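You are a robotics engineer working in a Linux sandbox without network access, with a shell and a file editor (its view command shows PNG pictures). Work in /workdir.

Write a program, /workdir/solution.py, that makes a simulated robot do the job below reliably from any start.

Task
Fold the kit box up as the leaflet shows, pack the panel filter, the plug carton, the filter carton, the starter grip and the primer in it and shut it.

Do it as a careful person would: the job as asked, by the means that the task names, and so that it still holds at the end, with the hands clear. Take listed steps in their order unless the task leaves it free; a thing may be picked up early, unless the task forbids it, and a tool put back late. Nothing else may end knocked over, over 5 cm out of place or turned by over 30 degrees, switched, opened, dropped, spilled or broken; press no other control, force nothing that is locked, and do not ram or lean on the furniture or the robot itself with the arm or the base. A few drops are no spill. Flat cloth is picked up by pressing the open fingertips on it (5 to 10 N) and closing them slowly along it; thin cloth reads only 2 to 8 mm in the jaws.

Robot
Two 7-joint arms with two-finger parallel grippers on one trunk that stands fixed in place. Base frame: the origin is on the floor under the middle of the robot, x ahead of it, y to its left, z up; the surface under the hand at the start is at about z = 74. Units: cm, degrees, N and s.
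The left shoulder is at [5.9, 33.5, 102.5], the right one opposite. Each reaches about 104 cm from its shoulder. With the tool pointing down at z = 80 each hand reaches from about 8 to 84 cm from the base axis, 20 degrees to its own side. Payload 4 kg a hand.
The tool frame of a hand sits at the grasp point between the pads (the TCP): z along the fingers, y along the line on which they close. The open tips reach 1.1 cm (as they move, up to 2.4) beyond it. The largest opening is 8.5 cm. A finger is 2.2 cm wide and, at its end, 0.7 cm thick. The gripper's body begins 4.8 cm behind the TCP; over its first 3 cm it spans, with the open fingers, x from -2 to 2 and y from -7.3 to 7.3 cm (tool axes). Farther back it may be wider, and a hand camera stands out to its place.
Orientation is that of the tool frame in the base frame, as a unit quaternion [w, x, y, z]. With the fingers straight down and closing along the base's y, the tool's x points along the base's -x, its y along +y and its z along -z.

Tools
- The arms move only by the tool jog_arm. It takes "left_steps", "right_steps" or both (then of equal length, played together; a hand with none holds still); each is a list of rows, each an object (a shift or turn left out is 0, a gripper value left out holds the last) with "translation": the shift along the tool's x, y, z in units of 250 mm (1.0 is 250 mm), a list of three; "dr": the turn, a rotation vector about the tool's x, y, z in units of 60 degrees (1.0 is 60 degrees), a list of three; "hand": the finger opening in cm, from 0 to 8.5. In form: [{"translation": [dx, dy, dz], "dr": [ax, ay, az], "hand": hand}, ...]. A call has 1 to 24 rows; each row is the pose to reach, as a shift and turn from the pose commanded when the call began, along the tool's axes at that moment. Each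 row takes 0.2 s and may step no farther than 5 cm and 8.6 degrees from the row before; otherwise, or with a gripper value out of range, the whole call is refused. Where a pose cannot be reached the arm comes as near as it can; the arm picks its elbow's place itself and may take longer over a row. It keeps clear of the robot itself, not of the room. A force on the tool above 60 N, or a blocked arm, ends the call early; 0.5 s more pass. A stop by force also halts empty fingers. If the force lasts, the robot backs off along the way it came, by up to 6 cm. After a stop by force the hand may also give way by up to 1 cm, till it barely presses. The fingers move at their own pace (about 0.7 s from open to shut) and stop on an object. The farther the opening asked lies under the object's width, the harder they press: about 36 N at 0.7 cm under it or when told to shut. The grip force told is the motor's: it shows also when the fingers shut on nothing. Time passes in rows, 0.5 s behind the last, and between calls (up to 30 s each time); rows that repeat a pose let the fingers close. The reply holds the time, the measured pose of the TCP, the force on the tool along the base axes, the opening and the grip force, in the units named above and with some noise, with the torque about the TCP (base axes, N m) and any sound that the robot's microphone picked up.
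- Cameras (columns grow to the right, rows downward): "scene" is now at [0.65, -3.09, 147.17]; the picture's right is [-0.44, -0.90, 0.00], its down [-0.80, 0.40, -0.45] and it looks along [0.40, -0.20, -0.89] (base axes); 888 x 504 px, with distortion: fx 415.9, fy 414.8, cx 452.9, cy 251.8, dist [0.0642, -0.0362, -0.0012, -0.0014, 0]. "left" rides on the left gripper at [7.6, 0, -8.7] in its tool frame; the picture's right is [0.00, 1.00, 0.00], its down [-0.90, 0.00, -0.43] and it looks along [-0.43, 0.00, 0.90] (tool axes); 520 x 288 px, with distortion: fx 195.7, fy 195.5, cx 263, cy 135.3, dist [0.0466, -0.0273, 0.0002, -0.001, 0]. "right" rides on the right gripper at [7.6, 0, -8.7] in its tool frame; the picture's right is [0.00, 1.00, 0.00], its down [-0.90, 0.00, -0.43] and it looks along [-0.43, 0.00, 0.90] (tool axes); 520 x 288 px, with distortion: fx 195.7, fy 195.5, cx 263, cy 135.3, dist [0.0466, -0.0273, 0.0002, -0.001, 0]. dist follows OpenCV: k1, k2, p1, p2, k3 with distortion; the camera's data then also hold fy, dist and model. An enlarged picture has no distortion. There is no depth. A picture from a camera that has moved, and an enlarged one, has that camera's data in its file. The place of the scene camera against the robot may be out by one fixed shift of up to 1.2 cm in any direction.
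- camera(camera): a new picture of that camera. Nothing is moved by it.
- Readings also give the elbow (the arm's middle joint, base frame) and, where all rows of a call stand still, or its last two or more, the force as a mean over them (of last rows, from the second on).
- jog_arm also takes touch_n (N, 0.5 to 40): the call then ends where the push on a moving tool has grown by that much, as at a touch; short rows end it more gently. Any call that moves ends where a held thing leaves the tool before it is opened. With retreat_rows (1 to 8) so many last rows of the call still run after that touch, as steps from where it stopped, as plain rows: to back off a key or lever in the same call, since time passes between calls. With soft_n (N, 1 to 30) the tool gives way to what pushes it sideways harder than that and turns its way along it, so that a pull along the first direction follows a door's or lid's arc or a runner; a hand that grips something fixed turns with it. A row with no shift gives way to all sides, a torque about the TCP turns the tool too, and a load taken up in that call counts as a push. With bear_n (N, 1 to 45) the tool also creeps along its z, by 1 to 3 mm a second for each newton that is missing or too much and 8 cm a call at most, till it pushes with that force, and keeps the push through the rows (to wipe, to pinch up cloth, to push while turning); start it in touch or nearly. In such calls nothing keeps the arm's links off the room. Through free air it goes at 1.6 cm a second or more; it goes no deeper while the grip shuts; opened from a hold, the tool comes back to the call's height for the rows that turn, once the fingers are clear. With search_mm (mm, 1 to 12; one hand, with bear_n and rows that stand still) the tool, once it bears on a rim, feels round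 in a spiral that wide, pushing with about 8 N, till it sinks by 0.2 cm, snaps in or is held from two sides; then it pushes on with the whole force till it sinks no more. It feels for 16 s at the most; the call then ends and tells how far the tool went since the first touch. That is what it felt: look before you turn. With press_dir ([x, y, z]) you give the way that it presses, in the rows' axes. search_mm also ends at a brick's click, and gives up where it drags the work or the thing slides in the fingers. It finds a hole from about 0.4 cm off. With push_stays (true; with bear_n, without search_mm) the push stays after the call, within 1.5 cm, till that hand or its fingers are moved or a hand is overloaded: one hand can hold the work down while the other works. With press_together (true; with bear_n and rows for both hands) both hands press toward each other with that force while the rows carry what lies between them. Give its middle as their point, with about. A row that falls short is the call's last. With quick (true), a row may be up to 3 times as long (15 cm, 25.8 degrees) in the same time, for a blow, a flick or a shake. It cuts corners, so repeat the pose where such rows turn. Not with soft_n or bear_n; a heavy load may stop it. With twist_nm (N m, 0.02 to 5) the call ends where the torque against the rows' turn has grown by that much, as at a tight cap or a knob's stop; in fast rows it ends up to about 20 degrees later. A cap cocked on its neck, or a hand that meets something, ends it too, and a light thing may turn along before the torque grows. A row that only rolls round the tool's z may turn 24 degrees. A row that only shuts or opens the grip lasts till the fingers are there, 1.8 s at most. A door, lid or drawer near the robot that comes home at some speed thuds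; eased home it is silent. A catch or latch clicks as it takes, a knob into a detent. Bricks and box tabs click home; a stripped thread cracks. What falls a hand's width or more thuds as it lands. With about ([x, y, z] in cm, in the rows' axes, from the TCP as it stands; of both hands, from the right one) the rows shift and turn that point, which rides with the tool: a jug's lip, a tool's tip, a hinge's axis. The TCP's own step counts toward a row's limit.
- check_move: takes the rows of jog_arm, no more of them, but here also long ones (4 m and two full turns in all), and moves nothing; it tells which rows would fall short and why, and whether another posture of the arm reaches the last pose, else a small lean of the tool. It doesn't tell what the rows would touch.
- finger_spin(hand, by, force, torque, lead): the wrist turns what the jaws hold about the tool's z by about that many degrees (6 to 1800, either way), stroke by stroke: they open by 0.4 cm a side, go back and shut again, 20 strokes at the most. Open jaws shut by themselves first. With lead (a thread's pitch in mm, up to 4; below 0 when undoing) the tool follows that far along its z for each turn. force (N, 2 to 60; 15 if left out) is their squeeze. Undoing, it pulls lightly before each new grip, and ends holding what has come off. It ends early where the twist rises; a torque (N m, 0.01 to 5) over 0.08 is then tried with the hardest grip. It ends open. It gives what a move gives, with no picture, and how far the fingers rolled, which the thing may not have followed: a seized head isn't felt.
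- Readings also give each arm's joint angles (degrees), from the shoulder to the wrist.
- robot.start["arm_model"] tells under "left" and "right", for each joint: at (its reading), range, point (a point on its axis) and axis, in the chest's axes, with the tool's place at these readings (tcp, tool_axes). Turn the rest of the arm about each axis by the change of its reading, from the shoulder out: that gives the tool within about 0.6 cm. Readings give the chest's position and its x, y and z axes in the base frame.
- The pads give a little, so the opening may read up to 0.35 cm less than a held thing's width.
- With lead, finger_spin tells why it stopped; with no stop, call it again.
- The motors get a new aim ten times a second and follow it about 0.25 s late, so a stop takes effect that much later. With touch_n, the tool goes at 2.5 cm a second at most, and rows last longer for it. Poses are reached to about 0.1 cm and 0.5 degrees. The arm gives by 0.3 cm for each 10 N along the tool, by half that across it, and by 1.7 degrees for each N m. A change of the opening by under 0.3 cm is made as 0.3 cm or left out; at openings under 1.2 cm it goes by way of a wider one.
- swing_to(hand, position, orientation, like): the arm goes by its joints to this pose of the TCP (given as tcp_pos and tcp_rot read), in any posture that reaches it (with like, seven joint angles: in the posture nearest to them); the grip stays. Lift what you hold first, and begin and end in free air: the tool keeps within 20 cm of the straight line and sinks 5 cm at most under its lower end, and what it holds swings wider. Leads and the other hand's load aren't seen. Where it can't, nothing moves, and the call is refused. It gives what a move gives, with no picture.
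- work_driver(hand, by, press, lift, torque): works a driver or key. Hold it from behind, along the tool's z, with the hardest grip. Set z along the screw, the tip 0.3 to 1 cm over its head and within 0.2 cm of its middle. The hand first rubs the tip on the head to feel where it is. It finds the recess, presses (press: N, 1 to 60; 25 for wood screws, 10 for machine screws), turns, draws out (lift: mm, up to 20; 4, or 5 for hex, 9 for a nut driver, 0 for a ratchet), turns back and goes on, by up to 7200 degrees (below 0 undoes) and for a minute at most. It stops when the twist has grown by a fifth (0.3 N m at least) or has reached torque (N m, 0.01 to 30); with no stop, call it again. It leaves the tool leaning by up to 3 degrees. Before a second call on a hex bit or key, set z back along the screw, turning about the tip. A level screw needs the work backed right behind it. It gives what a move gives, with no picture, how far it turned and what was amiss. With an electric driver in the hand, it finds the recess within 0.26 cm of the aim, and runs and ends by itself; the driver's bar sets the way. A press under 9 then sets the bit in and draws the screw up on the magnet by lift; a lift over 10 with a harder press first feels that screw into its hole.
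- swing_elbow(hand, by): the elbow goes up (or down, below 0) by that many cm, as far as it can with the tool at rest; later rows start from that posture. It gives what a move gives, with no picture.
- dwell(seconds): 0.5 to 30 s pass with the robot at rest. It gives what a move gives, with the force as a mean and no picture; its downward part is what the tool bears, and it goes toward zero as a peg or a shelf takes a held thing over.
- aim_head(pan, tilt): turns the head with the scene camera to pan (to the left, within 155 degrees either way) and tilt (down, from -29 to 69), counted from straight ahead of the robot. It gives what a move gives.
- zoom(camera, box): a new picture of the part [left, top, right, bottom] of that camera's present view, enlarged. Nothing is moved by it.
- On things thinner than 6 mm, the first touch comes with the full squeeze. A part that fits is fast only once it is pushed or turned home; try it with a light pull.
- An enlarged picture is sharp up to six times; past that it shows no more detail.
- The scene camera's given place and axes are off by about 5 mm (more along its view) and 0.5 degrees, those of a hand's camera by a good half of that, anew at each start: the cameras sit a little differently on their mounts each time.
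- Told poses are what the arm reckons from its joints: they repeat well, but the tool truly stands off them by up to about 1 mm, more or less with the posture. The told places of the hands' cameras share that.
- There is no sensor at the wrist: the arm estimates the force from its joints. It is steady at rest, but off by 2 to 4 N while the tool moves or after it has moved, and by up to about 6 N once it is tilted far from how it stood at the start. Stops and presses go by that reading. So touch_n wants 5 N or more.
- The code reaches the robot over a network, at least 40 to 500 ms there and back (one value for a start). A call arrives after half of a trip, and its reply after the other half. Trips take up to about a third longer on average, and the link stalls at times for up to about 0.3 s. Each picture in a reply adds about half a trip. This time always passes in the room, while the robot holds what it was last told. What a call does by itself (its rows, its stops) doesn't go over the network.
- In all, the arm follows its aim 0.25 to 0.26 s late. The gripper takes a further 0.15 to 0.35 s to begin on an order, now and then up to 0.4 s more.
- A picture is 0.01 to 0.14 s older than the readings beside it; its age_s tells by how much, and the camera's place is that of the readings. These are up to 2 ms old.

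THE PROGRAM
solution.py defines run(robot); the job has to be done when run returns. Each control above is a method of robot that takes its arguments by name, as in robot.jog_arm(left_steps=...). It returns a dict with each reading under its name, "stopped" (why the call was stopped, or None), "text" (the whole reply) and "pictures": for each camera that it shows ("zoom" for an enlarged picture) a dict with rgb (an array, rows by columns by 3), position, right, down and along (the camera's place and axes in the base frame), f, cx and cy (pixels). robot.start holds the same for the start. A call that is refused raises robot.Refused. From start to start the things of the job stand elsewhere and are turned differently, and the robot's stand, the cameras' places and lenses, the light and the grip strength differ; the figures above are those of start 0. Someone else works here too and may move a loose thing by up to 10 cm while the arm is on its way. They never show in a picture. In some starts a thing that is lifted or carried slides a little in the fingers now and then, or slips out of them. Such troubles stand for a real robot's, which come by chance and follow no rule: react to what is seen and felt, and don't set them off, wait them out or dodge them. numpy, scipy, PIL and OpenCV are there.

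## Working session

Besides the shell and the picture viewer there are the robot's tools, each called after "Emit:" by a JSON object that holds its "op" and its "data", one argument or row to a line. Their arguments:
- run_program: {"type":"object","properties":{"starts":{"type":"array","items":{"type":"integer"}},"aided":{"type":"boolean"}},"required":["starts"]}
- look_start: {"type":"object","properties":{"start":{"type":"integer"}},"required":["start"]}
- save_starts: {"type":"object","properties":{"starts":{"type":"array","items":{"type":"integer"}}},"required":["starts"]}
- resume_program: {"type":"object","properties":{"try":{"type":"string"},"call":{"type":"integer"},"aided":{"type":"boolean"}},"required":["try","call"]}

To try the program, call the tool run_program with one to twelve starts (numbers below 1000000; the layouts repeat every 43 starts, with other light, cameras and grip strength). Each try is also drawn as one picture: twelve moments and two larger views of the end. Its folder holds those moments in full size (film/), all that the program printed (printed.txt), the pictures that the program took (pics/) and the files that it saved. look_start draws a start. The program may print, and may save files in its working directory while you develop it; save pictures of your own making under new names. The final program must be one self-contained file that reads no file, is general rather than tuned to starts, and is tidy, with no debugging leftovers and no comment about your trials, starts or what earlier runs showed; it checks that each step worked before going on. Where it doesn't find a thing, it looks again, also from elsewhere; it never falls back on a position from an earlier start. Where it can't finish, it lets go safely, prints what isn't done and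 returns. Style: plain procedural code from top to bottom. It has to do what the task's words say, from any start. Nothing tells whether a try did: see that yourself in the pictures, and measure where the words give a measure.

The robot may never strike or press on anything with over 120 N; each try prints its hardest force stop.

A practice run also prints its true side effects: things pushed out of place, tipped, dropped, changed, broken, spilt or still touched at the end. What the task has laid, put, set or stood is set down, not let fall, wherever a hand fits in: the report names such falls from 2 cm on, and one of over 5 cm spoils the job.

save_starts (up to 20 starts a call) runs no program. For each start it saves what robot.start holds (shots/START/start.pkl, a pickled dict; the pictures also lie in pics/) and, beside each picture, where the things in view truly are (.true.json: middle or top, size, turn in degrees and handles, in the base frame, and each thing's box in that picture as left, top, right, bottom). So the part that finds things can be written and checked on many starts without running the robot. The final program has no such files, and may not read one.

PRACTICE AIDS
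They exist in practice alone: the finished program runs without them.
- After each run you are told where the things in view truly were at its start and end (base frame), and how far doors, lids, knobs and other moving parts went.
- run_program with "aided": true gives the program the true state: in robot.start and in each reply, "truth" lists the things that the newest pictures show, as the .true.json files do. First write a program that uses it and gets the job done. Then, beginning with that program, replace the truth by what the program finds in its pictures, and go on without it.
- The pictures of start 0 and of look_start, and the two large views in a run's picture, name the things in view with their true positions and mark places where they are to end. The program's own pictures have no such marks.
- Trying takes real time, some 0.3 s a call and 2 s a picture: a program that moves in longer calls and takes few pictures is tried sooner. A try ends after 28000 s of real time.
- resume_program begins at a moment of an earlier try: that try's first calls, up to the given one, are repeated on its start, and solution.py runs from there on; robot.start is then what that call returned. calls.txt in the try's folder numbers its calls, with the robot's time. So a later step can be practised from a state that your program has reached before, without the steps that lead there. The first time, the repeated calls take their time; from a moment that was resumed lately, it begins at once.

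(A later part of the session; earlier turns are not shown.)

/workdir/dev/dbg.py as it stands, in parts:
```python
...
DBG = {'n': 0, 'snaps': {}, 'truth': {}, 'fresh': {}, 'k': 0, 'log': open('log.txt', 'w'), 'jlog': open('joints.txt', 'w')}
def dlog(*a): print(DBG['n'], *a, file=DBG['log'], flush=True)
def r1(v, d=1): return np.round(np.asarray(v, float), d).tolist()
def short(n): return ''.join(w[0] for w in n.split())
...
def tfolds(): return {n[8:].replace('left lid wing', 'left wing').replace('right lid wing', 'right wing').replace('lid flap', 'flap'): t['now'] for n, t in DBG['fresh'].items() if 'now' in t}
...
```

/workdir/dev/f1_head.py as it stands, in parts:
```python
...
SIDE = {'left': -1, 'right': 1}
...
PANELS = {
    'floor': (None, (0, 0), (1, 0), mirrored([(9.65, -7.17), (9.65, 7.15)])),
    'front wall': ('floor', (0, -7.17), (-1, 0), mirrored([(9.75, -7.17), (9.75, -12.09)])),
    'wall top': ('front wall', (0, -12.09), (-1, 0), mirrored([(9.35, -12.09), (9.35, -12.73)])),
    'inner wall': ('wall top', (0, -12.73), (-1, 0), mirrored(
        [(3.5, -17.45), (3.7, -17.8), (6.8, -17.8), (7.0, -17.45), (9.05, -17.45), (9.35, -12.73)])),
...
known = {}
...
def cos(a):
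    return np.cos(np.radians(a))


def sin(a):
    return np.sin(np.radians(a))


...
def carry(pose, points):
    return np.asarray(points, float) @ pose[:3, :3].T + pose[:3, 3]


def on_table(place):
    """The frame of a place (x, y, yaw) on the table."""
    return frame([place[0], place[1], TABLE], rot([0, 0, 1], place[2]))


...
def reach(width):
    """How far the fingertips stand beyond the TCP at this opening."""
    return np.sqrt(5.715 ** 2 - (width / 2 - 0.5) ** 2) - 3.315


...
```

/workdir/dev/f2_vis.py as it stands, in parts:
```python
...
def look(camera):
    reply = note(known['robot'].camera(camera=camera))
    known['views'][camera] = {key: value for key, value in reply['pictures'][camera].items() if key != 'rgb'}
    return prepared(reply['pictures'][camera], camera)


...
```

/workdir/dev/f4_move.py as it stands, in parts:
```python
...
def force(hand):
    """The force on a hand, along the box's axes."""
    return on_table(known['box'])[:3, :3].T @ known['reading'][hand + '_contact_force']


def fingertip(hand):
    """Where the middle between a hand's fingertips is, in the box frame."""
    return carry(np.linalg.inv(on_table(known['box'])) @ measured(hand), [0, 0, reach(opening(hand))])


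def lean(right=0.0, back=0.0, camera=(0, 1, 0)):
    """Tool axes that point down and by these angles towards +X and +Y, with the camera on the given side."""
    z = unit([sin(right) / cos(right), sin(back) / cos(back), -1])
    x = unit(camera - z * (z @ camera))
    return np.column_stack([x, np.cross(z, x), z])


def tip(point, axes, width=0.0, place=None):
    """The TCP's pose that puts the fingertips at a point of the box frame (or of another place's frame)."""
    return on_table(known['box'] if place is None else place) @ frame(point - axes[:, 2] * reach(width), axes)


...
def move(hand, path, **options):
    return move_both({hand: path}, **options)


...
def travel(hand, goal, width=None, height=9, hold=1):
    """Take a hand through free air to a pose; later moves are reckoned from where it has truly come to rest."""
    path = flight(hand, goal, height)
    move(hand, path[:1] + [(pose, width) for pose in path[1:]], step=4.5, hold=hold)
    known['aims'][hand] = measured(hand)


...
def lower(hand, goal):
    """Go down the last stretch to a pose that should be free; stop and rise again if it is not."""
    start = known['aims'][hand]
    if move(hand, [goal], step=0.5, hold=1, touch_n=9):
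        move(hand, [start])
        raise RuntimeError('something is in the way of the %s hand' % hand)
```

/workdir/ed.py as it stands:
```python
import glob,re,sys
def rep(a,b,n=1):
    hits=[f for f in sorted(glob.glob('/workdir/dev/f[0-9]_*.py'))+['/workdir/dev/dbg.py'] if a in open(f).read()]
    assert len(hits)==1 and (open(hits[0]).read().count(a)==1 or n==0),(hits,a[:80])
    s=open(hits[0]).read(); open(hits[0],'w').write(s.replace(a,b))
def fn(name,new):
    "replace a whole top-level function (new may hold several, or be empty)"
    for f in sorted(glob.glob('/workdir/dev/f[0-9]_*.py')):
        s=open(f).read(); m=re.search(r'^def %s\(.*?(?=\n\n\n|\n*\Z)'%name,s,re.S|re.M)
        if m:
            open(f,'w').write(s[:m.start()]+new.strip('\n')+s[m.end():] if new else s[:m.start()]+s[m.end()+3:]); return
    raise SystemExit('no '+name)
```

Emit:
{"op": "run_program", "data": {
  "starts": [17,15,50,57,47,43],
  "aided": true
}}

```text
start 17: the program ran to its end; ended at 766 s after 394 calls; force stops 0; side effects: none; picture: runs/062_start17/film.png
truly, at the start (base frame, cm): kit box middle [53.1, 10.1, 74.1], turned -109.0 degrees; panel filter middle [38.3, -9.4, 75.0], turned -29.0 degrees; kit box inside top [53.3, 10.1, 74.3], turned -109.0 degrees; plug carton middle [72.1, 25.9, 75.1], turned -93.0 degrees; filter carton middle [54.0, -25.7, 75.1], turned -153.0 degrees; starter grip middle [48.9, -11.8, 74.9], turned -92.0 degrees; primer middle [57.8, 31.8, 75.1], turned -180.0 degrees; kit box left side middle [57.0, 21.6, 74.1], turned to 0.0 degrees (shut 90.0, open 0.0); kit box left front ear middle [47.8, 24.7, 74.1], turned to -0.0 degrees (shut 90.0, open 0.0); kit box left back ear middle [66.1, 18.5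, 74.1], turned to 0.0 degrees (shut 90.0, open 0.0); kit box front wall middle [44.0, 13.2, 74.1], turned to -0.0 degrees (shut 90.0, open 0.0); kit box wall top middle [41.4, 14.1, 74.1], turned to -0.0 degrees (shut 90.0, open 0.0); kit box inner wall middle [38.8, 14.9, 74.1], turned to -0.0 degrees (shut 90.0, open 0.0); kit box left lid wing middle [74.7, 14.5, 74.1], turned to 0.0 degrees (shut 90.0, open 0.0); kit box back wall middle [62.3, 7.0, 74.1], turned to -0.0 degrees (shut 90.0, open 0.0); kit box right side middle [49.3, -1.4, 74.1], turned to 0.0 degrees (shut 90.0, open 0.0)
truly, at the end (base frame, cm): kit box middle [44.3, 9.9, 74.1], turned -98.0 degrees; panel filter middle [43.5, 14.8, 75.3], turned -8.0 degrees; kit box inside top [44.4, 9.8, 74.3], turned -98.0 degrees; plug carton middle [48.5, 13.2, 75.4], turned -98.0 degrees; filter carton middle [41.7, 5.1, 75.4], turned 172.0 degrees; starter grip middle [46.9, 5.2, 75.2], turned -98.0 degrees; primer middle [42.4, 9.3, 75.4], turned 84.0 degrees; kit box left side middle [45.7, 19.4, 76.6], turned to 89.4 degrees (shut 90.0, open 0.0); kit box left lid wing middle [46.1, 18.9, 77.1], turned to 89.0 degrees (shut 90.0, open 0.0); kit box right side middle [42.8, 0.3, 76.6], turned to 89.4 degrees (shut 90.0, open 0.0); kit box right lid wing middle [43.4, 0.7, 77.1], turned to 89.7 degrees (shut 90.0, open 0.0); kit box right front ear middle [36.5, 4.2, 76.6], turned to 89.6 degrees (shut 90.0, open 0.0); kit box left back ear middle [52.1, 15.7, 76.6], turned to 89.7 degrees (shut 90.0, open 0.0); kit box right back ear middle [50.0, 2.0, 76.6], turned to 89.8 degrees (shut 90.0, open 0.0); kit box wall top middle [37.5, 10.9, 79.2], turned to 73.3 degrees (shut 90.0, open 0.0);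 kit box lid middle [45.0, 9.8, 78.9], turned to 93.7 degrees (shut 90.0, open 0.0)
truly, parts that move: kit box left side turns from 90 (shut) to 0 (open) degrees: 0 at the start, 0 to 148.1 on the way, 89.4 at the end; kit box left front ear turns from 90 (shut) to 0 (open) degrees: -0 at the start, -30.9 to 158.6 on the way, 89.6 at the end; kit box left back ear turns from 90 (shut) to 0 (open) degrees: 0 at the start, -30.9 to 158.7 on the way, 89.7 at the end; kit box front wall turns from 90 (shut) to 0 (open) degrees: -0 at the start, -0 to 91.6 on the way, 89.7 at the end; kit box wall top turns from 90 (shut) to 0 (open) degrees: -0 at the start, -0 to 79.5 on the way, 73.3 at the end; kit box inner wall turns from 90 (shut) to 0 (open) degrees: -0 at the start, -0 to 149.8 on the way, 105.5 at the end; kit box left lid wing turns from 90 (shut) to 0 (open) degrees: 0 at the start, 0 to 169.7 on the way, 89 at the end; kit box back wall turns from 90 (shut) to 0 (open) degrees: -0 at the start, -0 to 90.5 on the way, 87 at the end
394 The kit box is folded, packed and shut.
394 end t=764

start 15: the program ran to its end; ended at 825 s after 414 calls; force stops 0; side effects: none; picture: runs/062_start15/film.png
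truly, at the start (base frame, cm): kit box middle [50.6, 5.1, 74.1], turned -83.0 degrees; panel filter middle [57.7, 34.3, 75.0], turned -54.0 degrees; kit box inside top [50.8, 5.1, 74.3], turned -83.0 degrees; plug carton middle [43.0, 24.7, 75.1], turned 172.0 degrees; filter carton middle [39.7, -20.2, 75.1], turned -86.0 degrees; starter grip middle [47.6, -35.5, 74.9], turned -176.0 degrees; primer middle [70.9, 36.2, 75.1], turned 173.0 degrees; kit box right side middle [52.0, -7.0, 74.1], turned to 0.0 degrees (shut 90.0, open 0.0); kit box right back ear middle [61.5, -5.8, 74.1], turned to 0.0 degrees (shut 90.0, open 0.0); kit box right front ear middle [42.3, -8.1, 74.1], turned to -0.0 degrees (shut 90.0, open 0.0); kit box left back ear middle [58.8, 18.2, 74.1], turned to 0.0 degrees (shut 90.0, open 0.0); kit box left side middle [49.3, 17.1, 74.1], turned to 0.0 degrees (shut 90.0, open 0.0); kit box back wall middle [60.2, 6.2, 74.1], turned to -0.0 degrees (shut 90.0, open 0.0); kit box left lid wing middle [68.3, 18.2, 74.1], turned to 0.0 degrees (shut 90.0, open 0.0); kit box right lid wing middle [70.8, -3.7, 74.1], turned to 0.0 degrees (shut 90.0, open 0.0); kit box front wall middle [41.1, 4.0, 74.1], turned to -0.0 degrees (shut 90.0, open 0.0)
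truly, at the end (base frame, cm): kit box middle [46.3, 6.1, 74.1], turned -83.0 degrees; panel filter middle [44.3, 10.5, 75.3], turned 7.0 degrees; kit box inside top [46.5, 6.1, 74.3], turned -83.0 degrees; plug carton middle [49.6, 10.5, 75.4], turned 97.0 degrees; filter carton middle [45.1, 0.7, 75.4], turned -173.0 degrees; starter grip middle [50.2, 2.0, 75.2], turned -83.0 degrees; primer middle [44.7, 5.1, 75.4], turned 88.0 degrees; kit box left side middle [45.1, 15.7, 76.6], turned to 89.6 degrees (shut 90.0, open 0.0); kit box left lid wing middle [45.6, 15.3, 77.0], turned to 89.7 degrees (shut 90.0, open 0.0); kit box right side middle [47.5, -3.5, 76.6], turned to 89.6 degrees (shut 90.0, open 0.0); kit box right lid wing middle [47.9, -3.0, 77.0], turned to 89.3 degrees (shut 90.0, open 0.0); kit box right front ear middle [40.3, -1.4, 76.6], turned to 89.6 degrees (shut 90.0, open 0.0); kit box left front ear middle [38.7, 11.9, 76.6], turned to 89.6 degrees (shut 90.0, open 0.0); kit box left back ear middle [52.2, 13.8, 76.6], turned to 89.8 degrees (shut 90.0, open 0.0); kit box right back ear middle [53.9, 0.1, 76.6], turned to 89.8 degrees (shut 90.0, open 0.0); kit box wall top middle [39.5, 5.2, 79.1], turned to 74.3 degrees (shut 90.0, open 0.0)
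truly, parts that move: kit box right side turns from 90 (shut) to 0 (open) degrees: 0 at the start, 0 to 149.3 on the way, 89.6 at the end; kit box right back ear turns from 90 (shut) to 0 (open) degrees: 0 at the start, -34.8 to 155.3 on the way, 89.8 at the end; kit box right front ear turns from 90 (shut) to 0 (open) degrees: -0 at the start, -34.9 to 156.5 on the way, 89.6 at the end; kit box left back ear turns from 90 (shut) to 0 (open) degrees: 0 at the start, -37.6 to 155.8 on the way, 89.8 at the end; kit box left side turns from 90 (shut) to 0 (open) degrees: 0 at the start, 0 to 149.9 on the way, 89.6 at the end; kit box back wall turns from 90 (shut) to 0 (open) degrees: -0 at the start, -0 to 90.5 on the way, 86.5 at the end; kit box left lid wing turns from 90 (shut) to 0 (open) degrees: 0 at the start, 0 to 171.3 on the way, 89.7 at the end; kit box right lid wing turns from 90 (shut) to 0 (open) degrees: 0 at the start, 0 to 170.1 on the way, 89.3 at the end
336 Trouble on the way to pack the filter carton: the filter carton is not in the hand.
414 The kit box is folded, packed and shut.
414 end t=822

start 50: the program ran to its end; ended at 803 s after 422 calls; force stops 1, the hardest at 60 N; side effects: none; picture: runs/062_start50/film.png
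truly, at the start (base frame, cm): kit box middle [47.8, 11.4, 74.1], turned -113.0 degrees; panel filter middle [62.1, 30.6, 75.0], turned -18.0 degrees; kit box inside top [47.9, 11.4, 74.3], turned -113.0 degrees; plug carton middle [27.4, 30.2, 75.1], turned -47.0 degrees; filter carton middle [49.0, -20.1, 75.1], turned 110.0 degrees; starter grip middle [35.3, -14.4, 74.9], turned 111.0 degrees; primer middle [51.1, 30.3, 75.1], turned 153.0 degrees; kit box right side middle [43.0, 0.3, 74.1], turned to 0.0 degrees (shut 90.0, open 0.0); kit box right back ear middle [51.8, -3.4, 74.1], turned to 0.0 degrees (shut 90.0, open 0.0); kit box right front ear middle [34.1, 4.1, 74.1], turned to -0.0 degrees (shut 90.0, open 0.0); kit box right lid wing middle [61.0, -6.2, 74.1], turned to 0.0 degrees (shut 90.0, open 0.0); kit box back wall middle [56.6, 7.7, 74.1], turned to -0.0 degrees (shut 90.0, open 0.0); kit box left front ear middle [43.6, 26.4, 74.1], turned to -0.0 degrees (shut 90.0, open 0.0); kit box lid middle [65.0, 4.1, 74.1], turned to 0.0 degrees (shut 90.0, open 0.0); kit box front wall middle [38.9, 15.2, 74.1], turned to -0.0 degrees (shut 90.0, open 0.0); kit box left side middle [52.5, 22.6, 74.1], turned to 0.0 degrees (shut 90.0, open 0.0)
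truly, at the end (base frame, cm): kit box middle [44.3, 12.0, 74.1], turned -99.0 degrees; panel filter middle [43.6, 16.9, 75.3], turned -9.0 degrees; kit box inside top [44.5, 12.0, 74.3], turned -99.0 degrees; plug carton middle [48.6, 15.3, 75.4], turned -99.0 degrees; filter carton middle [41.5, 7.1, 75.4], turned -9.0 degrees; starter grip middle [46.9, 7.4, 75.2], turned 81.0 degrees; primer middle [42.6, 11.4, 75.4], turned 52.0 degrees; kit box left side middle [45.8, 21.6, 76.6], turned to 89.4 degrees (shut 90.0, open 0.0); kit box right side middle [42.8, 2.5, 76.6], turned to 89.4 degrees (shut 90.0, open 0.0); kit box left lid wing middle [46.2, 21.1, 77.1], turned to 89.7 degrees (shut 90.0, open 0.0); kit box right lid wing middle [43.3, 2.9, 77.1], turned to 88.8 degrees (shut 90.0, open 0.0); kit box right front ear middle [36.5, 6.4, 76.6], turned to 89.6 degrees (shut 90.0, open 0.0); kit box left back ear middle [52.2, 17.8, 76.6], turned to 89.8 degrees (shut 90.0, open 0.0); kit box right back ear middle [50.0, 4.1, 76.6], turned to 89.8 degrees (shut 90.0, open 0.0); kit box wall top middle [37.6, 13.1, 79.1], turned to 74.4 degrees (shut 90.0, open 0.0); kit box lid middle [45.0, 11.9, 78.9], turned to 93.4 degrees (shut 90.0, open 0.0)
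truly, parts that move: kit box right side turns from 90 (shut) to 0 (open) degrees: 0 at the start, 0 to 149.6 on the way, 89.4 at the end; kit box right back ear turns from 90 (shut) to 0 (open) degrees: 0 at the start, -36.5 to 156.6 on the way, 89.8 at the end; kit box right front ear turns from 90 (shut) to 0 (open) degrees: -0 at the start, -36.5 to 156.9 on the way, 89.6 at the end; kit box right lid wing turns from 90 (shut) to 0 (open) degrees: 0 at the start, 0 to 168.6 on the way, 88.8 at the end; kit box back wall turns from 90 (shut) to 0 (open) degrees: -0 at the start, -0 to 90.5 on the way, 88.5 at the end; kit box left front ear turns from 90 (shut) to 0 (open) degrees: -0 at the start, -31.3 to 156.6 on the way, 89.6 at the end; kit box lid turns from 90 (shut) to 0 (open) degrees: 0 at the start, 0 to 93.4 on the way, 93.4 at the end; kit box front wall turns from 90 (shut) to 0 (open) degrees: -0 at the start, -0 to 92.2 on the way, 89.7 at the end
143 Trouble on the way to roll the front wall in: stopped in row 10 (left hand): the force on the tool passed its limit at 60 N (the readings are from after the stop); the commanded pose is now the measured one.
422 The kit box is folded, packed and shut.
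422 end t=802

start 57: the program ran to its end; ended at 634 s after 331 calls; force stops 0; side effects: none; picture: runs/062_start57/film.png
truly, at the start (base frame, cm): kit box middle [52.1, 1.0, 74.1], turned -103.0 degrees; panel filter middle [43.9, 25.8, 75.0], turned 91.0 degrees; kit box inside top [52.2, 1.0, 74.3], turned -103.0 degrees; plug carton middle [55.9, 31.0, 75.1], turned 153.0 degrees; filter carton middle [34.3, -17.0, 75.1], turned -9.0 degrees; starter grip middle [51.9, -31.2, 74.9], turned 173.0 degrees; primer middle [37.0, 27.1, 75.1], turned 38.0 degrees; kit box right side middle [49.4, -10.8, 74.1], turned to 0.0 degrees (shut 90.0, open 0.0); kit box right back ear middle [58.8, -12.9, 74.1], turned to 0.0 degrees (shut 90.0, open 0.0); kit box right front ear middle [39.9, -8.7, 74.1], turned to -0.0 degrees (shut 90.0, open 0.0); kit box back wall middle [61.5, -1.1, 74.1], turned to -0.0 degrees (shut 90.0, open 0.0); kit box right lid wing middle [68.2, -13.9, 74.1], turned to 0.0 degrees (shut 90.0, open 0.0); kit box front wall middle [42.7, 3.1, 74.1], turned to -0.0 degrees (shut 90.0, open 0.0); kit box lid middle [70.4, -3.1, 74.1], turned to 0.0 degrees (shut 90.0, open 0.0); kit box wall top middle [40.0, 3.7, 74.1], turned to -0.0 degrees (shut 90.0, open 0.0); kit box inner wall middle [37.3, 4.3, 74.1], turned to -0.0 degrees (shut 90.0, open 0.0)
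truly, at the end (base frame, cm): kit box middle [44.0, -2.1, 74.1], turned -100.0 degrees; panel filter middle [43.9, 25.8, 75.0], turned 91.0 degrees; kit box inside top [44.2, -2.1, 74.3], turned -100.0 degrees; plug carton middle [48.3, 1.0, 75.4], turned 80.0 degrees; filter carton middle [38.2, -24.0, 75.1], turned -7.0 degrees; starter grip middle [37.5, -13.8, 74.9], turned 10.0 degrees; primer middle [37.0, 27.1, 75.1], turned 38.0 degrees; leaflet middle [77.4, -38.2, 87.3], turned -105.0 degrees; kit box right lid wing middle [57.9, -14.0, 82.5], turned to 89.6 degrees (shut 90.0, open 0.0)
truly, parts that move: kit box right side turns from 90 (shut) to 0 (open) degrees: 0 at the start, 0 to 151 on the way, 89.4 at the end; kit box right back ear turns from 90 (shut) to 0 (open) degrees: 0 at the start, -41.3 to 154.4 on the way, 84.7 at the end; kit box right front ear turns from 90 (shut) to 0 (open) degrees: -0 at the start, -41.4 to 156.9 on the way, 89.6 at the end; kit box back wall turns from 90 (shut) to 0 (open) degrees: -0 at the start, -0.2 to 35.8 on the way, 35.3 at the end; kit box right lid wing turns from 90 (shut) to 0 (open) degrees: 0 at the start, 0 to 169.5 on the way, 89.6 at the end; kit box front wall turns from 90 (shut) to 0 (open) degrees: -0 at the start, -0 to 91.1 on the way, 89.7 at the end; kit box lid turns from 90 (shut) to 0 (open) degrees: 0 at the start, 0 to 0.2 on the way, 0.2 at the end; kit box wall top turns from 90 (shut) to 0 (open) degrees: -0 at the start, -0 to 79.9 on the way, 74.1 at the end
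272 Trouble on the way to pack the plug carton: the plug carton slipped out of the hand.
304 Trouble on the way to pack the starter grip: the starter grip slipped out of the hand.
325 Trouble on the way to pack the starter grip: there is no room for the fingers round the starter grip.
327 Trouble on the way to pack the starter grip: there is no room for the fingers round the starter grip.
329 Trouble on the way to pack the starter grip: there is no room for the fingers round the starter grip.
331 stopped by harness
331 end t=634

start 47: the program ran to its end; ended at 903 s after 418 calls; force stops 1, the hardest at 60 N; side effects: none; picture: runs/062_start47/film.png
truly, at the start (base frame, cm): kit box middle [42.8, 16.9, 74.1], turned -103.0 degrees; panel filter middle [47.4, 37.4, 75.0], turned -94.0 degrees; kit box inside top [42.9, 16.9, 74.3], turned -103.0 degrees; plug carton middle [35.9, 37.9, 75.1], turned 20.0 degrees; filter carton middle [32.8, -19.3, 75.1], turned 25.0 degrees; starter grip middle [47.7, -16.7, 74.9], turned -161.0 degrees; primer middle [76.7, 19.6, 75.1], turned 24.0 degrees; kit box right back ear middle [49.3, 2.9, 74.1], turned to 0.0 degrees (shut 90.0, open 0.0); kit box right side middle [40.0, 5.1, 74.1], turned to 0.0 degrees (shut 90.0, open 0.0); kit box right lid wing middle [58.7, 1.8, 74.1], turned to 0.0 degrees (shut 90.0, open 0.0); kit box left side middle [45.6, 28.7, 74.1], turned to 0.0 degrees (shut 90.0, open 0.0); kit box right front ear middle [30.5, 7.4, 74.1], turned to -0.0 degrees (shut 90.0, open 0.0); kit box left front ear middle [36.1, 30.9, 74.1], turned to -0.0 degrees (shut 90.0, open 0.0); kit box back wall middle [52.1, 14.7, 74.1], turned to -0.0 degrees (shut 90.0, open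 0.0); kit box left back ear middle [54.9, 26.5, 74.1], turned to 0.0 degrees (shut 90.0, open 0.0); kit box lid middle [61.0, 12.6, 74.1], turned to -0.0 degrees (shut 90.0, open 0.0)
truly, at the end (base frame, cm): kit box middle [43.9, 9.9, 74.1], turned -83.0 degrees; panel filter middle [41.7, 14.1, 75.3], turned 7.0 degrees; kit box inside top [44.1, 9.9, 74.3], turned -83.0 degrees; plug carton middle [47.2, 14.1, 75.4], turned -82.0 degrees; filter carton middle [42.8, 4.2, 75.4], turned 7.0 degrees; starter grip middle [47.6, 5.8, 75.2], turned -82.0 degrees; primer middle [42.4, 8.6, 75.4], turned -64.0 degrees; kit box left side middle [42.7, 19.5, 76.6], turned to 89.5 degrees (shut 90.0, open 0.0); kit box left lid wing middle [43.2, 19.1, 77.0], turned to 90.3 degrees (shut 90.0, open 0.0); kit box right side middle [45.1, 0.3, 76.6], turned to 89.5 degrees (shut 90.0, open 0.0); kit box right lid wing middle [45.5, 0.8, 77.0], turned to 89.0 degrees (shut 90.0, open 0.0); kit box right front ear middle [38.0, 2.3, 76.6], turned to 89.6 degrees (shut 90.0, open 0.0); kit box left front ear middle [36.3, 15.7, 76.6], turned to 89.6 degrees (shut 90.0, open 0.0); kit box left back ear middle [49.8, 17.6, 76.6], turned to 89.7 degrees (shut 90.0, open 0.0); kit box right back ear middle [51.6, 3.9, 76.6], turned to 89.8 degrees (shut 90.0, open 0.0); kit box wall top middle [37.1, 9.0, 79.1], turned to 75.6 degrees (shut 90.0, open 0.0)
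truly, parts that move: kit box right back ear turns from 90 (shut) to 0 (open) degrees: 0 at the start, -39.5 to 156.9 on the way, 89.8 at the end; kit box right side turns from 90 (shut) to 0 (open) degrees: 0 at the start, 0 to 150.5 on the way, 89.5 at the end; kit box right lid wing turns from 90 (shut) to 0 (open) degrees: 0 at the start, 0 to 167.5 on the way, 89 at the end; kit box left side turns from 90 (shut) to 0 (open) degrees: 0 at the start, 0 to 151.7 on the way, 89.5 at the end; kit box right front ear turns from 90 (shut) to 0 (open) degrees: -0 at the start, -39.5 to 157.9 on the way, 89.6 at the end; kit box left front ear turns from 90 (shut) to 0 (open) degrees: -0 at the start, -43.7 to 156.8 on the way, 89.6 at the end; kit box back wall turns from 90 (shut) to 0 (open) degrees: -0 at the start, -0.2 to 90.5 on the way, 87 at the end; kit box left back ear turns from 90 (shut) to 0 (open) degrees: 0 at the start, -43.7 to 156.6 on the way, 89.7 at the end
143 Trouble on the way to roll the front wall in: stopped in row 10 (left hand): the force on the tool passed its limit at 60 N (the readings are from after the stop); the commanded pose is now the measured one.
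418 The kit box is folded, packed and shut.
418 end t=900

start 43: the program ran to its end; ended at 724 s after 384 calls; force stops 0; side effects: none; picture: runs/062_start43/film.png
truly, at the start (base frame, cm): kit box middle [55.0, -4.2, 74.1], turned -86.0 degrees; panel filter middle [71.6, 16.7, 75.0], turned -123.0 degrees; kit box inside top [55.1, -4.2, 74.3], turned -86.0 degrees; plug carton middle [31.6, 13.5, 75.1], turned -118.0 degrees; filter carton middle [60.3, -26.2, 75.1], turned -30.0 degrees; starter grip middle [36.2, -39.3, 74.9], turned 13.0 degrees; primer middle [56.4, 20.5, 75.1], turned -22.0 degrees; kit box left side middle [54.2, 7.9, 74.1], turned to 0.0 degrees (shut 90.0, open 0.0); kit box left front ear middle [44.5, 7.3, 74.1], turned to -0.0 degrees (shut 90.0, open 0.0); kit box left back ear middle [63.8, 8.5, 74.1], turned to 0.0 degrees (shut 90.0, open 0.0); kit box right front ear middle [46.0, -16.8, 74.1], turned to -0.0 degrees (shut 90.0, open 0.0); kit box right side middle [55.7, -16.3, 74.1], turned to 0.0 degrees (shut 90.0, open 0.0); kit box right back ear middle [65.2, -15.7, 74.1], turned to 0.0 degrees (shut 90.0, open 0.0); kit box front wall middle [45.3, -4.8, 74.1], turned to -0.0 degrees (shut 90.0, open 0.0); kit box wall top middle [42.6, -4.9, 74.1], turned to -0.0 degrees (shut 90.0, open 0.0); kit box left lid wing middle [73.3, 8.0, 74.1], turned to 0.0 degrees (shut 90.0, open 0.0)
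truly, at the end (base frame, cm): kit box middle [44.2, -4.0, 74.1], turned -102.0 degrees; kit box inside top [44.4, -4.1, 74.3], turned -102.0 degrees; kit box right side middle [42.2, -13.5, 76.6], turned to 89.4 degrees (shut 90.0, open 0.0); kit box right lid wing middle [42.7, -13.2, 77.1], turned to 88.7 degrees (shut 90.0, open 0.0); kit box left side middle [46.2, 5.4, 76.6], turned to 89.4 degrees (shut 90.0, open 0.0); kit box left lid wing middle [46.6, 4.9, 77.1], turned to 89.1 degrees (shut 90.0, open 0.0); kit box left front ear middle [38.9, 4.0, 76.6], turned to 89.6 degrees (shut 90.0, open 0.0); kit box right front ear middle [36.1, -9.2, 76.6], turned to 89.6 degrees (shut 90.0, open 0.0); kit box right back ear middle [49.5, -12.2, 76.6], turned to 89.7 degrees (shut 90.0, open 0.0); kit box left back ear middle [52.3, 1.3, 76.6], turned to 89.7 degrees (shut 90.0, open 0.0); kit box wall top middle [37.5, -2.6, 79.1], turned to 74.3 degrees (shut 90.0, open 0.0); kit box lid middle [44.9, -4.2, 78.9], turned to 93.6 degrees (shut 90.0, open 0.0); kit box inner wall middle [37.9, -2.7, 76.8], turned to 104.6 degrees (shut 90.0, open 0.0); kit box lid flap middle [38.3, -2.8, 76.8], turned to 86.2 degrees (shut 90.0, open 0.0); kit box front wall middle [37.2, -2.6, 76.6], turned to 89.7 degrees (shut 90.0, open 0.0); kit box back wall middle [51.3, -5.6, 76.6], turned to 87.5 degrees (shut 90.0, open 0.0)
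truly, parts that move: kit box left side turns from 90 (shut) to 0 (open) degrees: 0 at the start, 0 to 149.7 on the way, 89.4 at the end; kit box left front ear turns from 90 (shut) to 0 (open) degrees: -0 at the start, -36.8 to 156.6 on the way, 89.6 at the end; kit box left back ear turns from 90 (shut) to 0 (open) degrees: 0 at the start, -36.7 to 156 on the way, 89.7 at the end; kit box right front ear turns from 90 (shut) to 0 (open) degrees: -0 at the start, -34.5 to 156.2 on the way, 89.6 at the end; kit box right side turns from 90 (shut) to 0 (open) degrees: 0 at the start, 0 to 149.1 on the way, 89.4 at the end; kit box right back ear turns from 90 (shut) to 0 (open) degrees: 0 at the start, -34.5 to 157 on the way, 89.7 at the end; kit box front wall turns from 90 (shut) to 0 (open) degrees: -0 at the start, -0 to 92.2 on the way, 89.7 at the end; kit box wall top turns from 90 (shut) to 0 (open) degrees: -0 at the start, -0 to 79.5 on the way, 74.3 at the end
384 The kit box is folded, packed and shut.
384 end t=722
```

```bash
cd /workdir && ./lg 062_start57 258 331 | grep -v "PART.*err\|stow/park" | cut -c1-170; ./lg 062_start50 141 143; ./lg 062_start47 141 143
```

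```text
258    . slide_box/park l[-24, -6.1, 15.8] F[1, -1, -1] w3.47/0
259 LOC [44.2, -2.1, -100] err[0.2, 0, 0.1] yaw-0 | ls=88 lbe=84 wt=74 lw=90 iw=105 fw=90 bw=35 rbe=84
262 LOC [44.2, -2.1, -100.1] err[0.2, 0, 0.1] yaw-0.1 | rw=90
262 PLACE [44.2, -2.1, -100.1] -> [44.2, -2.1, -100.1] [] edge 28.25
262 === STEP 7 pack the plug carton t=518
262 GRASP plug carton ('left', [56.1, 31, 77.1], 153, [0, 0, -1], 2.2, 4)
263    . pick/travel l[-34.6, 6, 10.1] F[-0, -1, -0] w8.51/0
264 GRASP plug carton ('left', [55.7, 31.1, 77.1], 153, [0, 0, -1], 2.2, 4)
265    . pick/travel l[-34.7, 5.5, 8.9] F[1, -1, -0] w4/0
266    . pack/pick l[-34.8, 5.5, 3.3] F[-1, -0, -1] w4/0
267    . pick/lower l[-34.7, 5.5, 0.8] F[-0, 0, 0] w4/0
268    . pick/grip l[-34.7, 5.5, 0.6] F[0, 0, 0] w2.21/6
269    . pack/pick l[-34.7, 5.5, 3.5] F[0, -1, -3] w2.21/6
270 HELD plug carton True [0.3, 0, -0.1] 0
271 LOC [44.1, -2.1, -100.1] err[0.1, 0, 0.1] yaw-0.1 | ls=88 lw=90 lbe=84 bw=35 iw=105 wt=74 fw=90 f=46
272   TXT stopped in row 8 (left hand): the held thing left the tool; the commanded pose is now the measured one
272    . put/carry_to l[-26.3, 5, 3.5] F[-2, -0, -0] w1.91/0
272 PRINT Trouble on the way to pack the plug carton: the plug carton slipped out of the hand.
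273    . let_go/grip l[-26.3, 5, 3.6] F[-1, 0, -0] w3.91/0
275 === STEP 7 pack the plug carton t=539
277 GRASP plug carton ('left', [54.8, 25.7, 77.1], 140, [0, 0, -1], 2.2, 4)
278    . pick/travel l[-29.2, 5.6, 10.1] F[-1, -0, -2] w8.51/0
279 GRASP plug carton ('left', [54.4, 25.8, 77.1], 140, [0, 0, -1], 2.2, 4)
280    . pick/travel l[-29.3, 5.2, 8.9] F[-1, -0, -1] w4.05/0
281    . pack/pick l[-29.1, 5.3, 3.4] F[1, -1, -1] w4.05/0
282    . pick/lower l[-29.2, 5.2, 0.8] F[1, -2, -2] w4.05/0
283    . pick/grip l[-29.2, 5.2, 0.7] F[1, -2, -2] w2.21/6
284    . pack/pick l[-29.2, 5.2, 3.6] F[-1, 1, -2] w2.21/6
285 HELD plug carton True [0.2, 0.1, 0] 0
286 LOC [44.1, -2.1, -100.1] err[0.1, 0, 0.1] yaw-0.1 | ls=88 lbe=84 lw=90 bw=35 wt=74 iw=105 fw=90 f=46
287    . put/carry_to l[-4, 3.5, 6.9] F[-0, -1, -1] w2.21/6
288    . pack/put l[-3.9, 3.5, 4.1] F[-0, -2, 0] w2.21/6
289    . pack/put l[-3.9, 3.5, 1] F[-0, -2, -1] w2.21/5
290    . put/grip l[-4, 3.5, 1] F[0, -0, -0] w2.97/0
291    . pack/put l[-4, 3.5, 13.5] F[-0, 0, -1] w8.51/0
293    . pack/park l[-24, -6, 17.1] F[-1, 1, -1] w8.51/0
293 PACKED plug carton True [-3.9, 3.5, 179.8]
293 === STEP 8 pack the starter grip t=567
293 GRASP starter grip ('right', [51.9, -31, 77], 186, [0, 0, -1], 3.2, 5)
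294    . pick/travel r[27.1, 12.7, 9.8] F[-0, 2, 1] w8.51/0
295 GRASP starter grip ('right', [52.4, -31.4, 77], 188, [0, 0, -1], 3.2, 5)
296    . pick/travel r[27.5, 13.1, 8.9] F[-2, -0, 1] w4.99/0
297    . pack/pick r[27.3, 13.3, 3.5] F[-4, 1, 3] w4.99/0
298    . pick/lower r[27.4, 13.3, 0.9] F[-1, 1, 2] w4.99/0
299    . pick/grip r[27.4, 13.3, 0.7] F[-1, 0, 2] w3.2/3
300    . pick/grip r[27.4, 13.3, 0.7] F[-1, 1, 2] w3.2/20
301    . pack/pick r[27.4, 13.3, 3.6] F[-1, 1, 1] w3.2/20
302 HELD starter grip True [-0.6, 0, -0] 0
303 LOC [44.2, -2.1, -100.1] err[0.2, 0, 0.1] yaw-0.1 | rw=90 rbe=84 ls=88 rs=88 lbe=84 wt=74 lw=90
304   TXT stopped in row 19 (right hand): the held thing left the tool; the commanded pose is now the measured one
304    . put/carry_to r[4.2, 3.3, 6.7] F[1, 2, 2] w2.65/0
304 PRINT Trouble on the way to pack the starter grip: the starter grip slipped out of the hand.
305    . let_go/grip r[4.2, 3.2, 6.9] F[1, 2, 2] w4.65/0
307 === STEP 8 pack the starter grip t=596
309 GRASP starter grip None
309 GRASP filter carton ('right', [34.6, -16.9, 76.5], 97, [0, 0, -1], 6.2, 8)
310    . pick/travel r[16.3, -6.9, 9.4] F[0, 2, 2] w8.51/0
311 GRASP filter carton ('right', [34.3, -17, 76.5], 98, [0, 0, -1], 6.2, 8)
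312    . pick/travel r[16.5, -7, 9.3] F[-1, 2, 3] w8.05/0
313    . set_aside/pick r[16.4, -7.2, 3.9] F[-1, 1, 2] w8.05/0
314    . pick/lower r[16.4, -7.1, 1.3] F[-1, 0, 3] w8.05/0
315    . pick/grip r[16.4, -7.1, 0.8] F[-1, 0, 4] w6.16/4
316    . pick/grip r[16.4, -7.1, 0.8] F[-1, 0, 4] w6.07/12
317    . set_aside/pick r[16.4, -7.1, 3.6] F[-1, 1, 0] w6.07/12
318 HELD filter carton True [-0, 0, 0] 0
319    . put/carry_to r[22.6, -2, 3.6] F[-3, -0, 2] w6.07/13
320    . set_aside/put r[22.6, -2, 3.7] F[-3, 0, 1] w6.07/12
321   TXT stopped in row 9 (right hand): the force on the tool changed by as much as was asked; the commanded pose now lies on the row's line, as far along as the tool go
321    . set_aside/put r[22.6, -2, 0.8] F[-1, -0, 4] w6.07/12
322    . put/grip r[22.6, -2, 1] F[-1, -1, 4] w6.83/0
323    . set_aside/put r[22.6, -2, 12.4] F[-3, 2, 1] w8.51/0
325 GRASP starter grip None
325 GRASP starter grip None
325 PRINT Trouble on the way to pack the starter grip: there is no room for the fingers round the starter grip.
327 === STEP 8 pack the starter grip t=628
327 GRASP starter grip None
327 GRASP starter grip None
327 PRINT Trouble on the way to pack the starter grip: there is no room for the fingers round the starter grip.
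329 === STEP 8 pack the starter grip t=631
329 GRASP starter grip None
329 GRASP starter grip None
329 PRINT Trouble on the way to pack the starter grip: there is no room for the fingers round the starter grip.
331 PRINT stopped by harness
331 PRINT end t=634
141    . fold_up/bend l[-0, -18.6, 0] F[0, -0, 5] w0/31 r[2.6, 3, 0.8] F[0, 3, 24] w0/28
142    . fold_up/bend l[-0.1, -17, 2.8] F[-1, -13, 3] w0/31 r[2.6, 3.1, 0.8] F[0, 4, 24] w0/29
143   TXT stopped in row 10 (left hand): the force on the tool passed its limit at 60 N (the readings are from after the stop); the commanded pose is now the measured one
143    . fold_up/bend l[-0.1, -13.1, 4.4] F[1, 0, -0] w0/31 r[2.6, 3.1, 0.9] F[2, -0, 4] w0/31
143 PRINT Trouble on the way to roll the front wall in: stopped in row 10 (left hand): the force on the tool passed its limit at 60 N (the readings are from after the stop); the commanded pose is now the measured one.
141    . fold_up/bend l[-0, -18.6, 0] F[-0, -1, 8] w0/18 r[2.5, 3, 0.8] F[-0, 4, 27] w0/12
142    . fold_up/bend l[-0.1, -17, 2.8] F[-1, -13, 5] w0/18 r[2.5, 3, 0.8] F[-1, 5, 26] w0/12
143   TXT stopped in row 10 (left hand): the force on the tool passed its limit at 60 N (the readings are from after the stop); the commanded pose is now the measured one
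143    . fold_up/bend l[-0.1, -13.3, 4.4] F[-1, -1, 2] w0/18 r[2.6, 3.1, 0.9] F[2, -2, 1] w0/18
143 PRINT Trouble on the way to roll the front wall in: stopped in row 10 (left hand): the force on the tool passed its limit at 60 N (the readings are from after the stop); the commanded pose is now the measured one.
```

View /workdir/runs/062_start57/film.png

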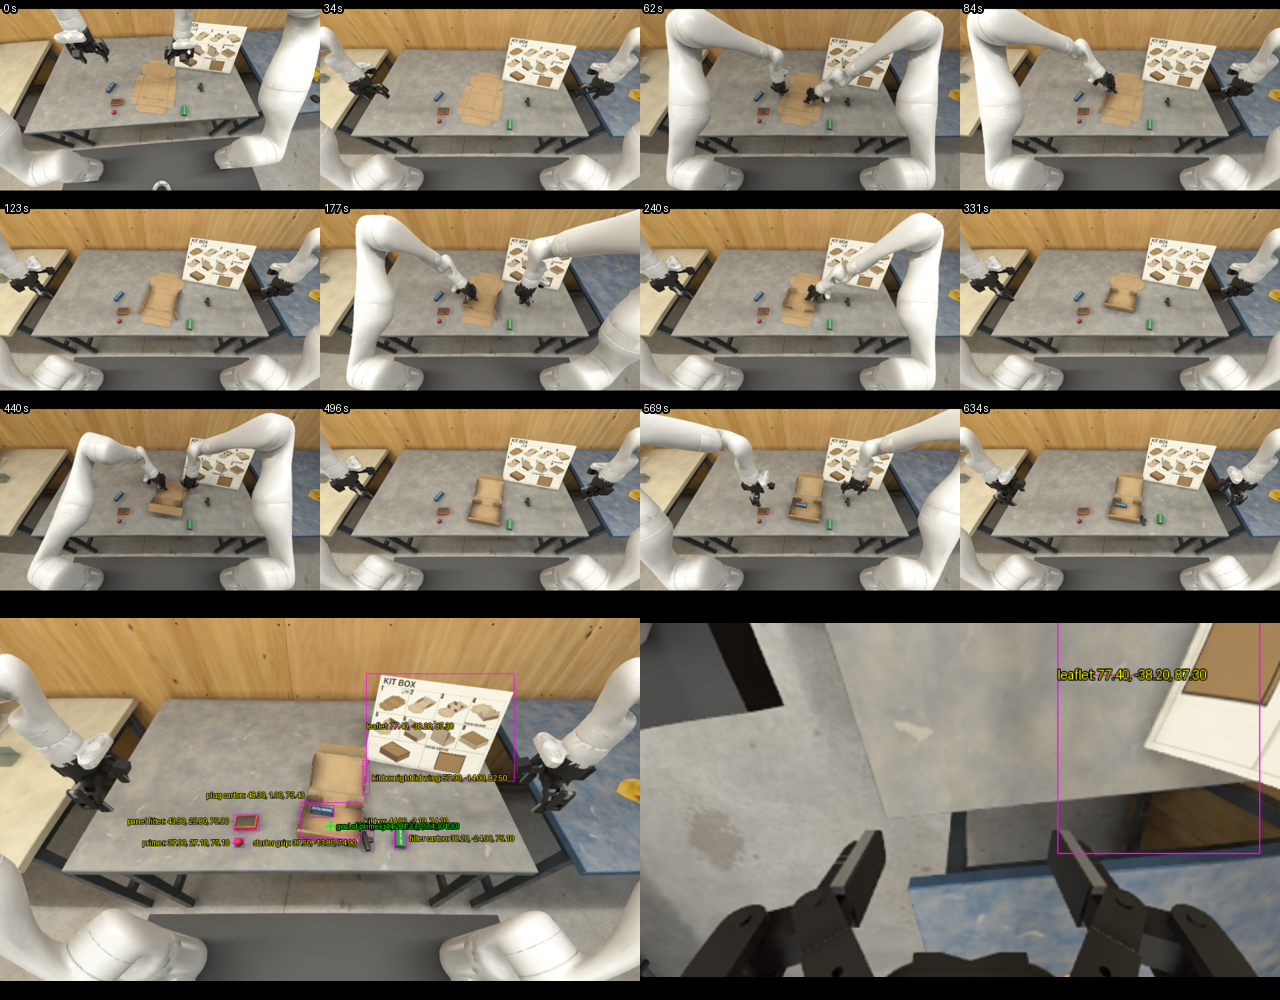

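```bash
cd /workdir && cat > dev/c4.py <<'E'
def probe(tag=''):
    look('scene'); t=tfolds(); look('left'); t={**t,**tfolds()}; look('right'); t={**t,**tfolds()}
    b = DBG['fresh'].get('kit box')
    dlog('PROBE',tag,' '.join(f"{short(n)}={a:.0f}" for n,a in t.items() if n in('front wall','wall top','inner wall')), b and b['centre'])
def custom():
    hand='left'; length=4.72
    axes = lean(camera=(-1, 0, 0))
    base = carry(np.linalg.inv(on_table(known['box'])) @ known['aims'][hand], [0, 0, reach(0)])
    nominal = np.array([0, -12.73 - (length * cos(40) - 1.0) - 0.65, length * sin(40) - 0.15])
    dlog('offset', r1(base - nominal, 2))
    def at(out, up): return tip(base - nominal + [0, -12.73 - out - 0.65, up], axes)
    probe('40')
    for tag, p in (('50', at(length * cos(50) - 1, length * sin(50) - 0.21)), ('60', at(length * cos(60) - 1, length * sin(60) - 0.275)), ('c', at(0.47, 3.78)), ('90', at(0.15, 3.83))):
        move(hand, [p], step=0.5, hold=1); probe(tag)
E
./mk from=062_start47:142:3 with=dev/c4.py
```

```text
(no output)
```

Emit:
{"op": "resume_program", "data": {
  "try": "062_start47",
  "call": 142,
  "aided": true
}}

```text
start 47: the program ran to its end; ended at 324 s after 19 calls; force stops 0; side effects: kit box is still touched; kit box inner is still touched; picture: runs/063_start47/film.png
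truly, at the start (base frame, cm): kit box middle [42.8, 16.9, 74.1], turned -103.0 degrees; panel filter middle [47.4, 37.4, 75.0], turned -94.0 degrees; kit box inside top [42.9, 16.9, 74.3], turned -103.0 degrees; plug carton middle [35.9, 37.9, 75.1], turned 20.0 degrees; filter carton middle [32.8, -19.3, 75.1], turned 25.0 degrees; starter grip middle [47.7, -16.7, 74.9], turned -161.0 degrees; primer middle [76.7, 19.6, 75.1], turned 24.0 degrees; kit box right back ear middle [49.3, 2.9, 74.1], turned to 0.0 degrees (shut 90.0, open 0.0); kit box right side middle [40.0, 5.1, 74.1], turned to 0.0 degrees (shut 90.0, open 0.0); kit box right lid wing middle [58.7, 1.8, 74.1], turned to 0.0 degrees (shut 90.0, open 0.0); kit box left side middle [45.6, 28.7, 74.1], turned to 0.0 degrees (shut 90.0, open 0.0); kit box right front ear middle [30.5, 7.4, 74.1], turned to -0.0 degrees (shut 90.0, open 0.0); kit box left front ear middle [36.1, 30.9, 74.1], turned to -0.0 degrees (shut 90.0, open 0.0); kit box back wall middle [52.1, 14.7, 74.1], turned to -0.0 degrees (shut 90.0, open 0.0); kit box left back ear middle [54.9, 26.5, 74.1], turned to 0.0 degrees (shut 90.0, open 0.0); kit box lid middle [61.0, 12.6, 74.1], turned to -0.0 degrees (shut 90.0, open 0.0)
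truly, at the end (base frame, cm): kit box middle [51.6, 8.0, 74.1], turned -101.0 degrees; panel filter middle [47.4, 37.4, 75.0], turned -94.0 degrees; kit box inside top [51.7, 7.9, 74.3], turned -101.0 degrees; plug carton middle [35.9, 37.9, 75.1], turned 20.0 degrees; filter carton middle [32.8, -19.3, 75.1], turned 25.0 degrees; starter grip middle [47.7, -16.7, 74.9], turned -161.0 degrees; primer middle [76.7, 19.6, 75.1], turned 24.0 degrees; kit box inner wall middle [38.8, 10.4, 76.6], turned to 76.2 degrees (shut 90.0, open 0.0); kit box right back ear middle [57.3, -0.8, 77.1], turned to 81.7 degrees (shut 90.0, open 0.0); kit box right side middle [49.7, -2.0, 76.6], turned to 77.3 degrees (shut 90.0, open 0.0); kit box wall top middle [39.4, 10.2, 74.2], turned to 7.5 degrees (shut 90.0, open 0.0); kit box front wall middle [42.1, 9.7, 74.1], turned to -0.1 degrees (shut 90.0, open 0.0); kit box back wall middle [61.0, 6.2, 74.1], turned to 0.0 degrees (shut 90.0, open 0.0); kit box right front ear middle [43.1, 2.1, 77.2], turned to 82.0 degrees (shut 90.0, open 0.0); kit box left front ear middle [45.8, 16.5, 77.2], turned to 81.7 degrees (shut 90.0, open 0.0); kit box left back ear middle [59.9, 14.0, 77.1], turned to 84.1 degrees (shut 90.0, open 0.0)
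truly, parts that move: kit box right back ear turns from 90 (shut) to 0 (open) degrees: 0 at the start, -39.5 to 156.9 on the way, 81.7 at the end; kit box right side turns from 90 (shut) to 0 (open) degrees: 0 at the start, 0 to 150.5 on the way, 77.3 at the end; kit box right lid wing turns from 90 (shut) to 0 (open) degrees: 0 at the start, 0 to 0.1 on the way, 0.1 at the end; kit box left side turns from 90 (shut) to 0 (open) degrees: 0 at the start, 0 to 151.7 on the way, 77.6 at the end; kit box right front ear turns from 90 (shut) to 0 (open) degrees: -0 at the start, -39.5 to 157.9 on the way, 82 at the end; kit box left front ear turns from 90 (shut) to 0 (open) degrees: -0 at the start, -43.7 to 156.8 on the way, 81.7 at the end; kit box back wall turns from 90 (shut) to 0 (open) degrees: -0 at the start, -0.2 to -0 on the way, 0 at the end; kit box left back ear turns from 90 (shut) to 0 (open) degrees: 0 at the start, -43.7 to 156.6 on the way, 84.1 at the end
161 end t=323
```

```bash
cd /workdir && ./lg 063 all | cut -c1-180; ls runs/063_start47/pics | grep png | tr '\n' ' '
```

```text
142 offset [-0.04, -0.03, -0.06]
145 PROBE 40 iw=16 wt=18 fw=-0 [51.5, 8, 74.1]
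146    . run/custom l[-0.1, -16.4, 3.5] F[-2, -13, 10] w0/18 r[2.6, 3, 0.8] F[-1, 5, 26] w0/13
149 PROBE 50 iw=26 wt=20 fw=-0 [51.6, 8, 74.1]
150    . run/custom l[-0.1, -15.5, 4.1] F[-3, -12, 15] w0/18 r[2.6, 3.1, 0.8] F[-1, 5, 26] w0/12
153 PROBE 60 iw=41 wt=18 fw=-0 [51.6, 8, 74.1]
154    . run/custom l[-0.1, -14.2, 4.6] F[-5, -9, 22] w0/18 r[2.6, 3, 0.8] F[-0, 5, 26] w0/12
157 PROBE c iw=67 wt=9 fw=-0 [51.6, 8, 74.1]
158    . run/custom l[-0.1, -13.7, 4.7] F[-5, -6, 23] w0/18 r[2.6, 3.1, 0.8] F[-0, 5, 26] w0/12
161 PROBE 90 iw=76 wt=8 fw=-0 [51.6, 8, 74.1]
161 PRINT end t=323
175_scene.png 176_left.png 177_right.png 179_scene.png 180_left.png 181_right.png 183_scene.png 184_left.png 185_right.png 187_scene.png 188_left.png 189_right.png 191_scene.png 192_left.png 193_right.png 
```

```bash
cd /workdir && python3 - <<'E'
from ed import *
fn('bend','''
def bend(hand, name, along, length, top, push):
    """Fold a panel up to the angle top with the back of a finger, from where it stands, and let it spring back.

    A flat panel is first raised by friction on its edge, which may hook under the fingertip; so it is
    then taken anew with its edge higher up on the finger.
    """
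    _, point, direction, _ = PANELS[name]
    outward = np.array([-direction[1], direction[0], 0.0])
    origin = np.array([*point, 0.0]) + along * np.abs([*direction, 0])
    axes = lean(camera=(0, 1, 0) if outward[0] else (SIDE[hand], 0, 0))
    now, last = known['folds'].get(name, 0), top if top < 95 else 60

    def at(out, up):
        return tip(origin + outward * (out + 0.65) + [0, 0, up], axes)

    def along_edge(first, last, below):
        return [at(length * cos(a) - (push if a <= 40 else 1.0), max(length * sin(a) - below(a), -0.15))
                for a in (*range(0, 71, 10), top) if first <= a <= last]

    out, up = length * cos(now) + (0.55 if now < 8 else 1.0), max(length * sin(now) - 1, -0.15)
    travel(hand, at(out, 7), 0)
    move(hand, [at(out, up + 3.2)])
    lower(hand, at(out, up + 1.1))
    move(hand, [at(out, up + 1.1)], hold=1)
    origin -= np.clip(fingertip(hand) - (origin + outward * (out + 0.65) + [0, 0, up + 1.1]), -0.3, 0.3)
    move(hand, [at(out, up)], step=0.6, hold=2)
    if now < 8:
        idle = force(hand) @ outward
        move(hand, along_edge(0, 40, lambda a: 0.15), step=0.4, hold=2)
        if force(hand) @ outward - idle < 2:
            move(hand, [at(length + 1, 4), at(length + 1, 7)])
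            return
        move(hand, along_edge(50, last, lambda a: np.interp(a, [40, 80], [0.15, 0.4])), step=0.5, hold=2)
        now = known['folds'][name] = 0.6 * (last - 18)
        if top > last:
            move(hand, [at(0.5 * length + 1, 0.9 * length), at(length + 0.8, 2.5), at(length + 0.8, length * sin(now) - 1)], step=1)
    radius = 0.78 * length
    over = [at(radius * cos(a) + 0.15 * sin(a), 0.15 + radius * sin(a) - 0.15 * cos(a))
            for a in (*range(90, top, 15), top) if top > last]
    if now < 32 or over:
        move(hand, along_edge(now - 5, last, lambda a: 1.0) + [at(0.1 * length, 0.8 * length)] * bool(over) + over, step=0.5, hold=2)
    away = 1.5 if over else 2.8
    move(hand, over[::-1] + [at(1.5, 0.85 * length), at(away, 0.85 * length), at(away, 7)], step=1.2)
    known['folds'][name] = 0.6 * (min(top, 160) - 13)
''')
E
```

```text
(no output)
```

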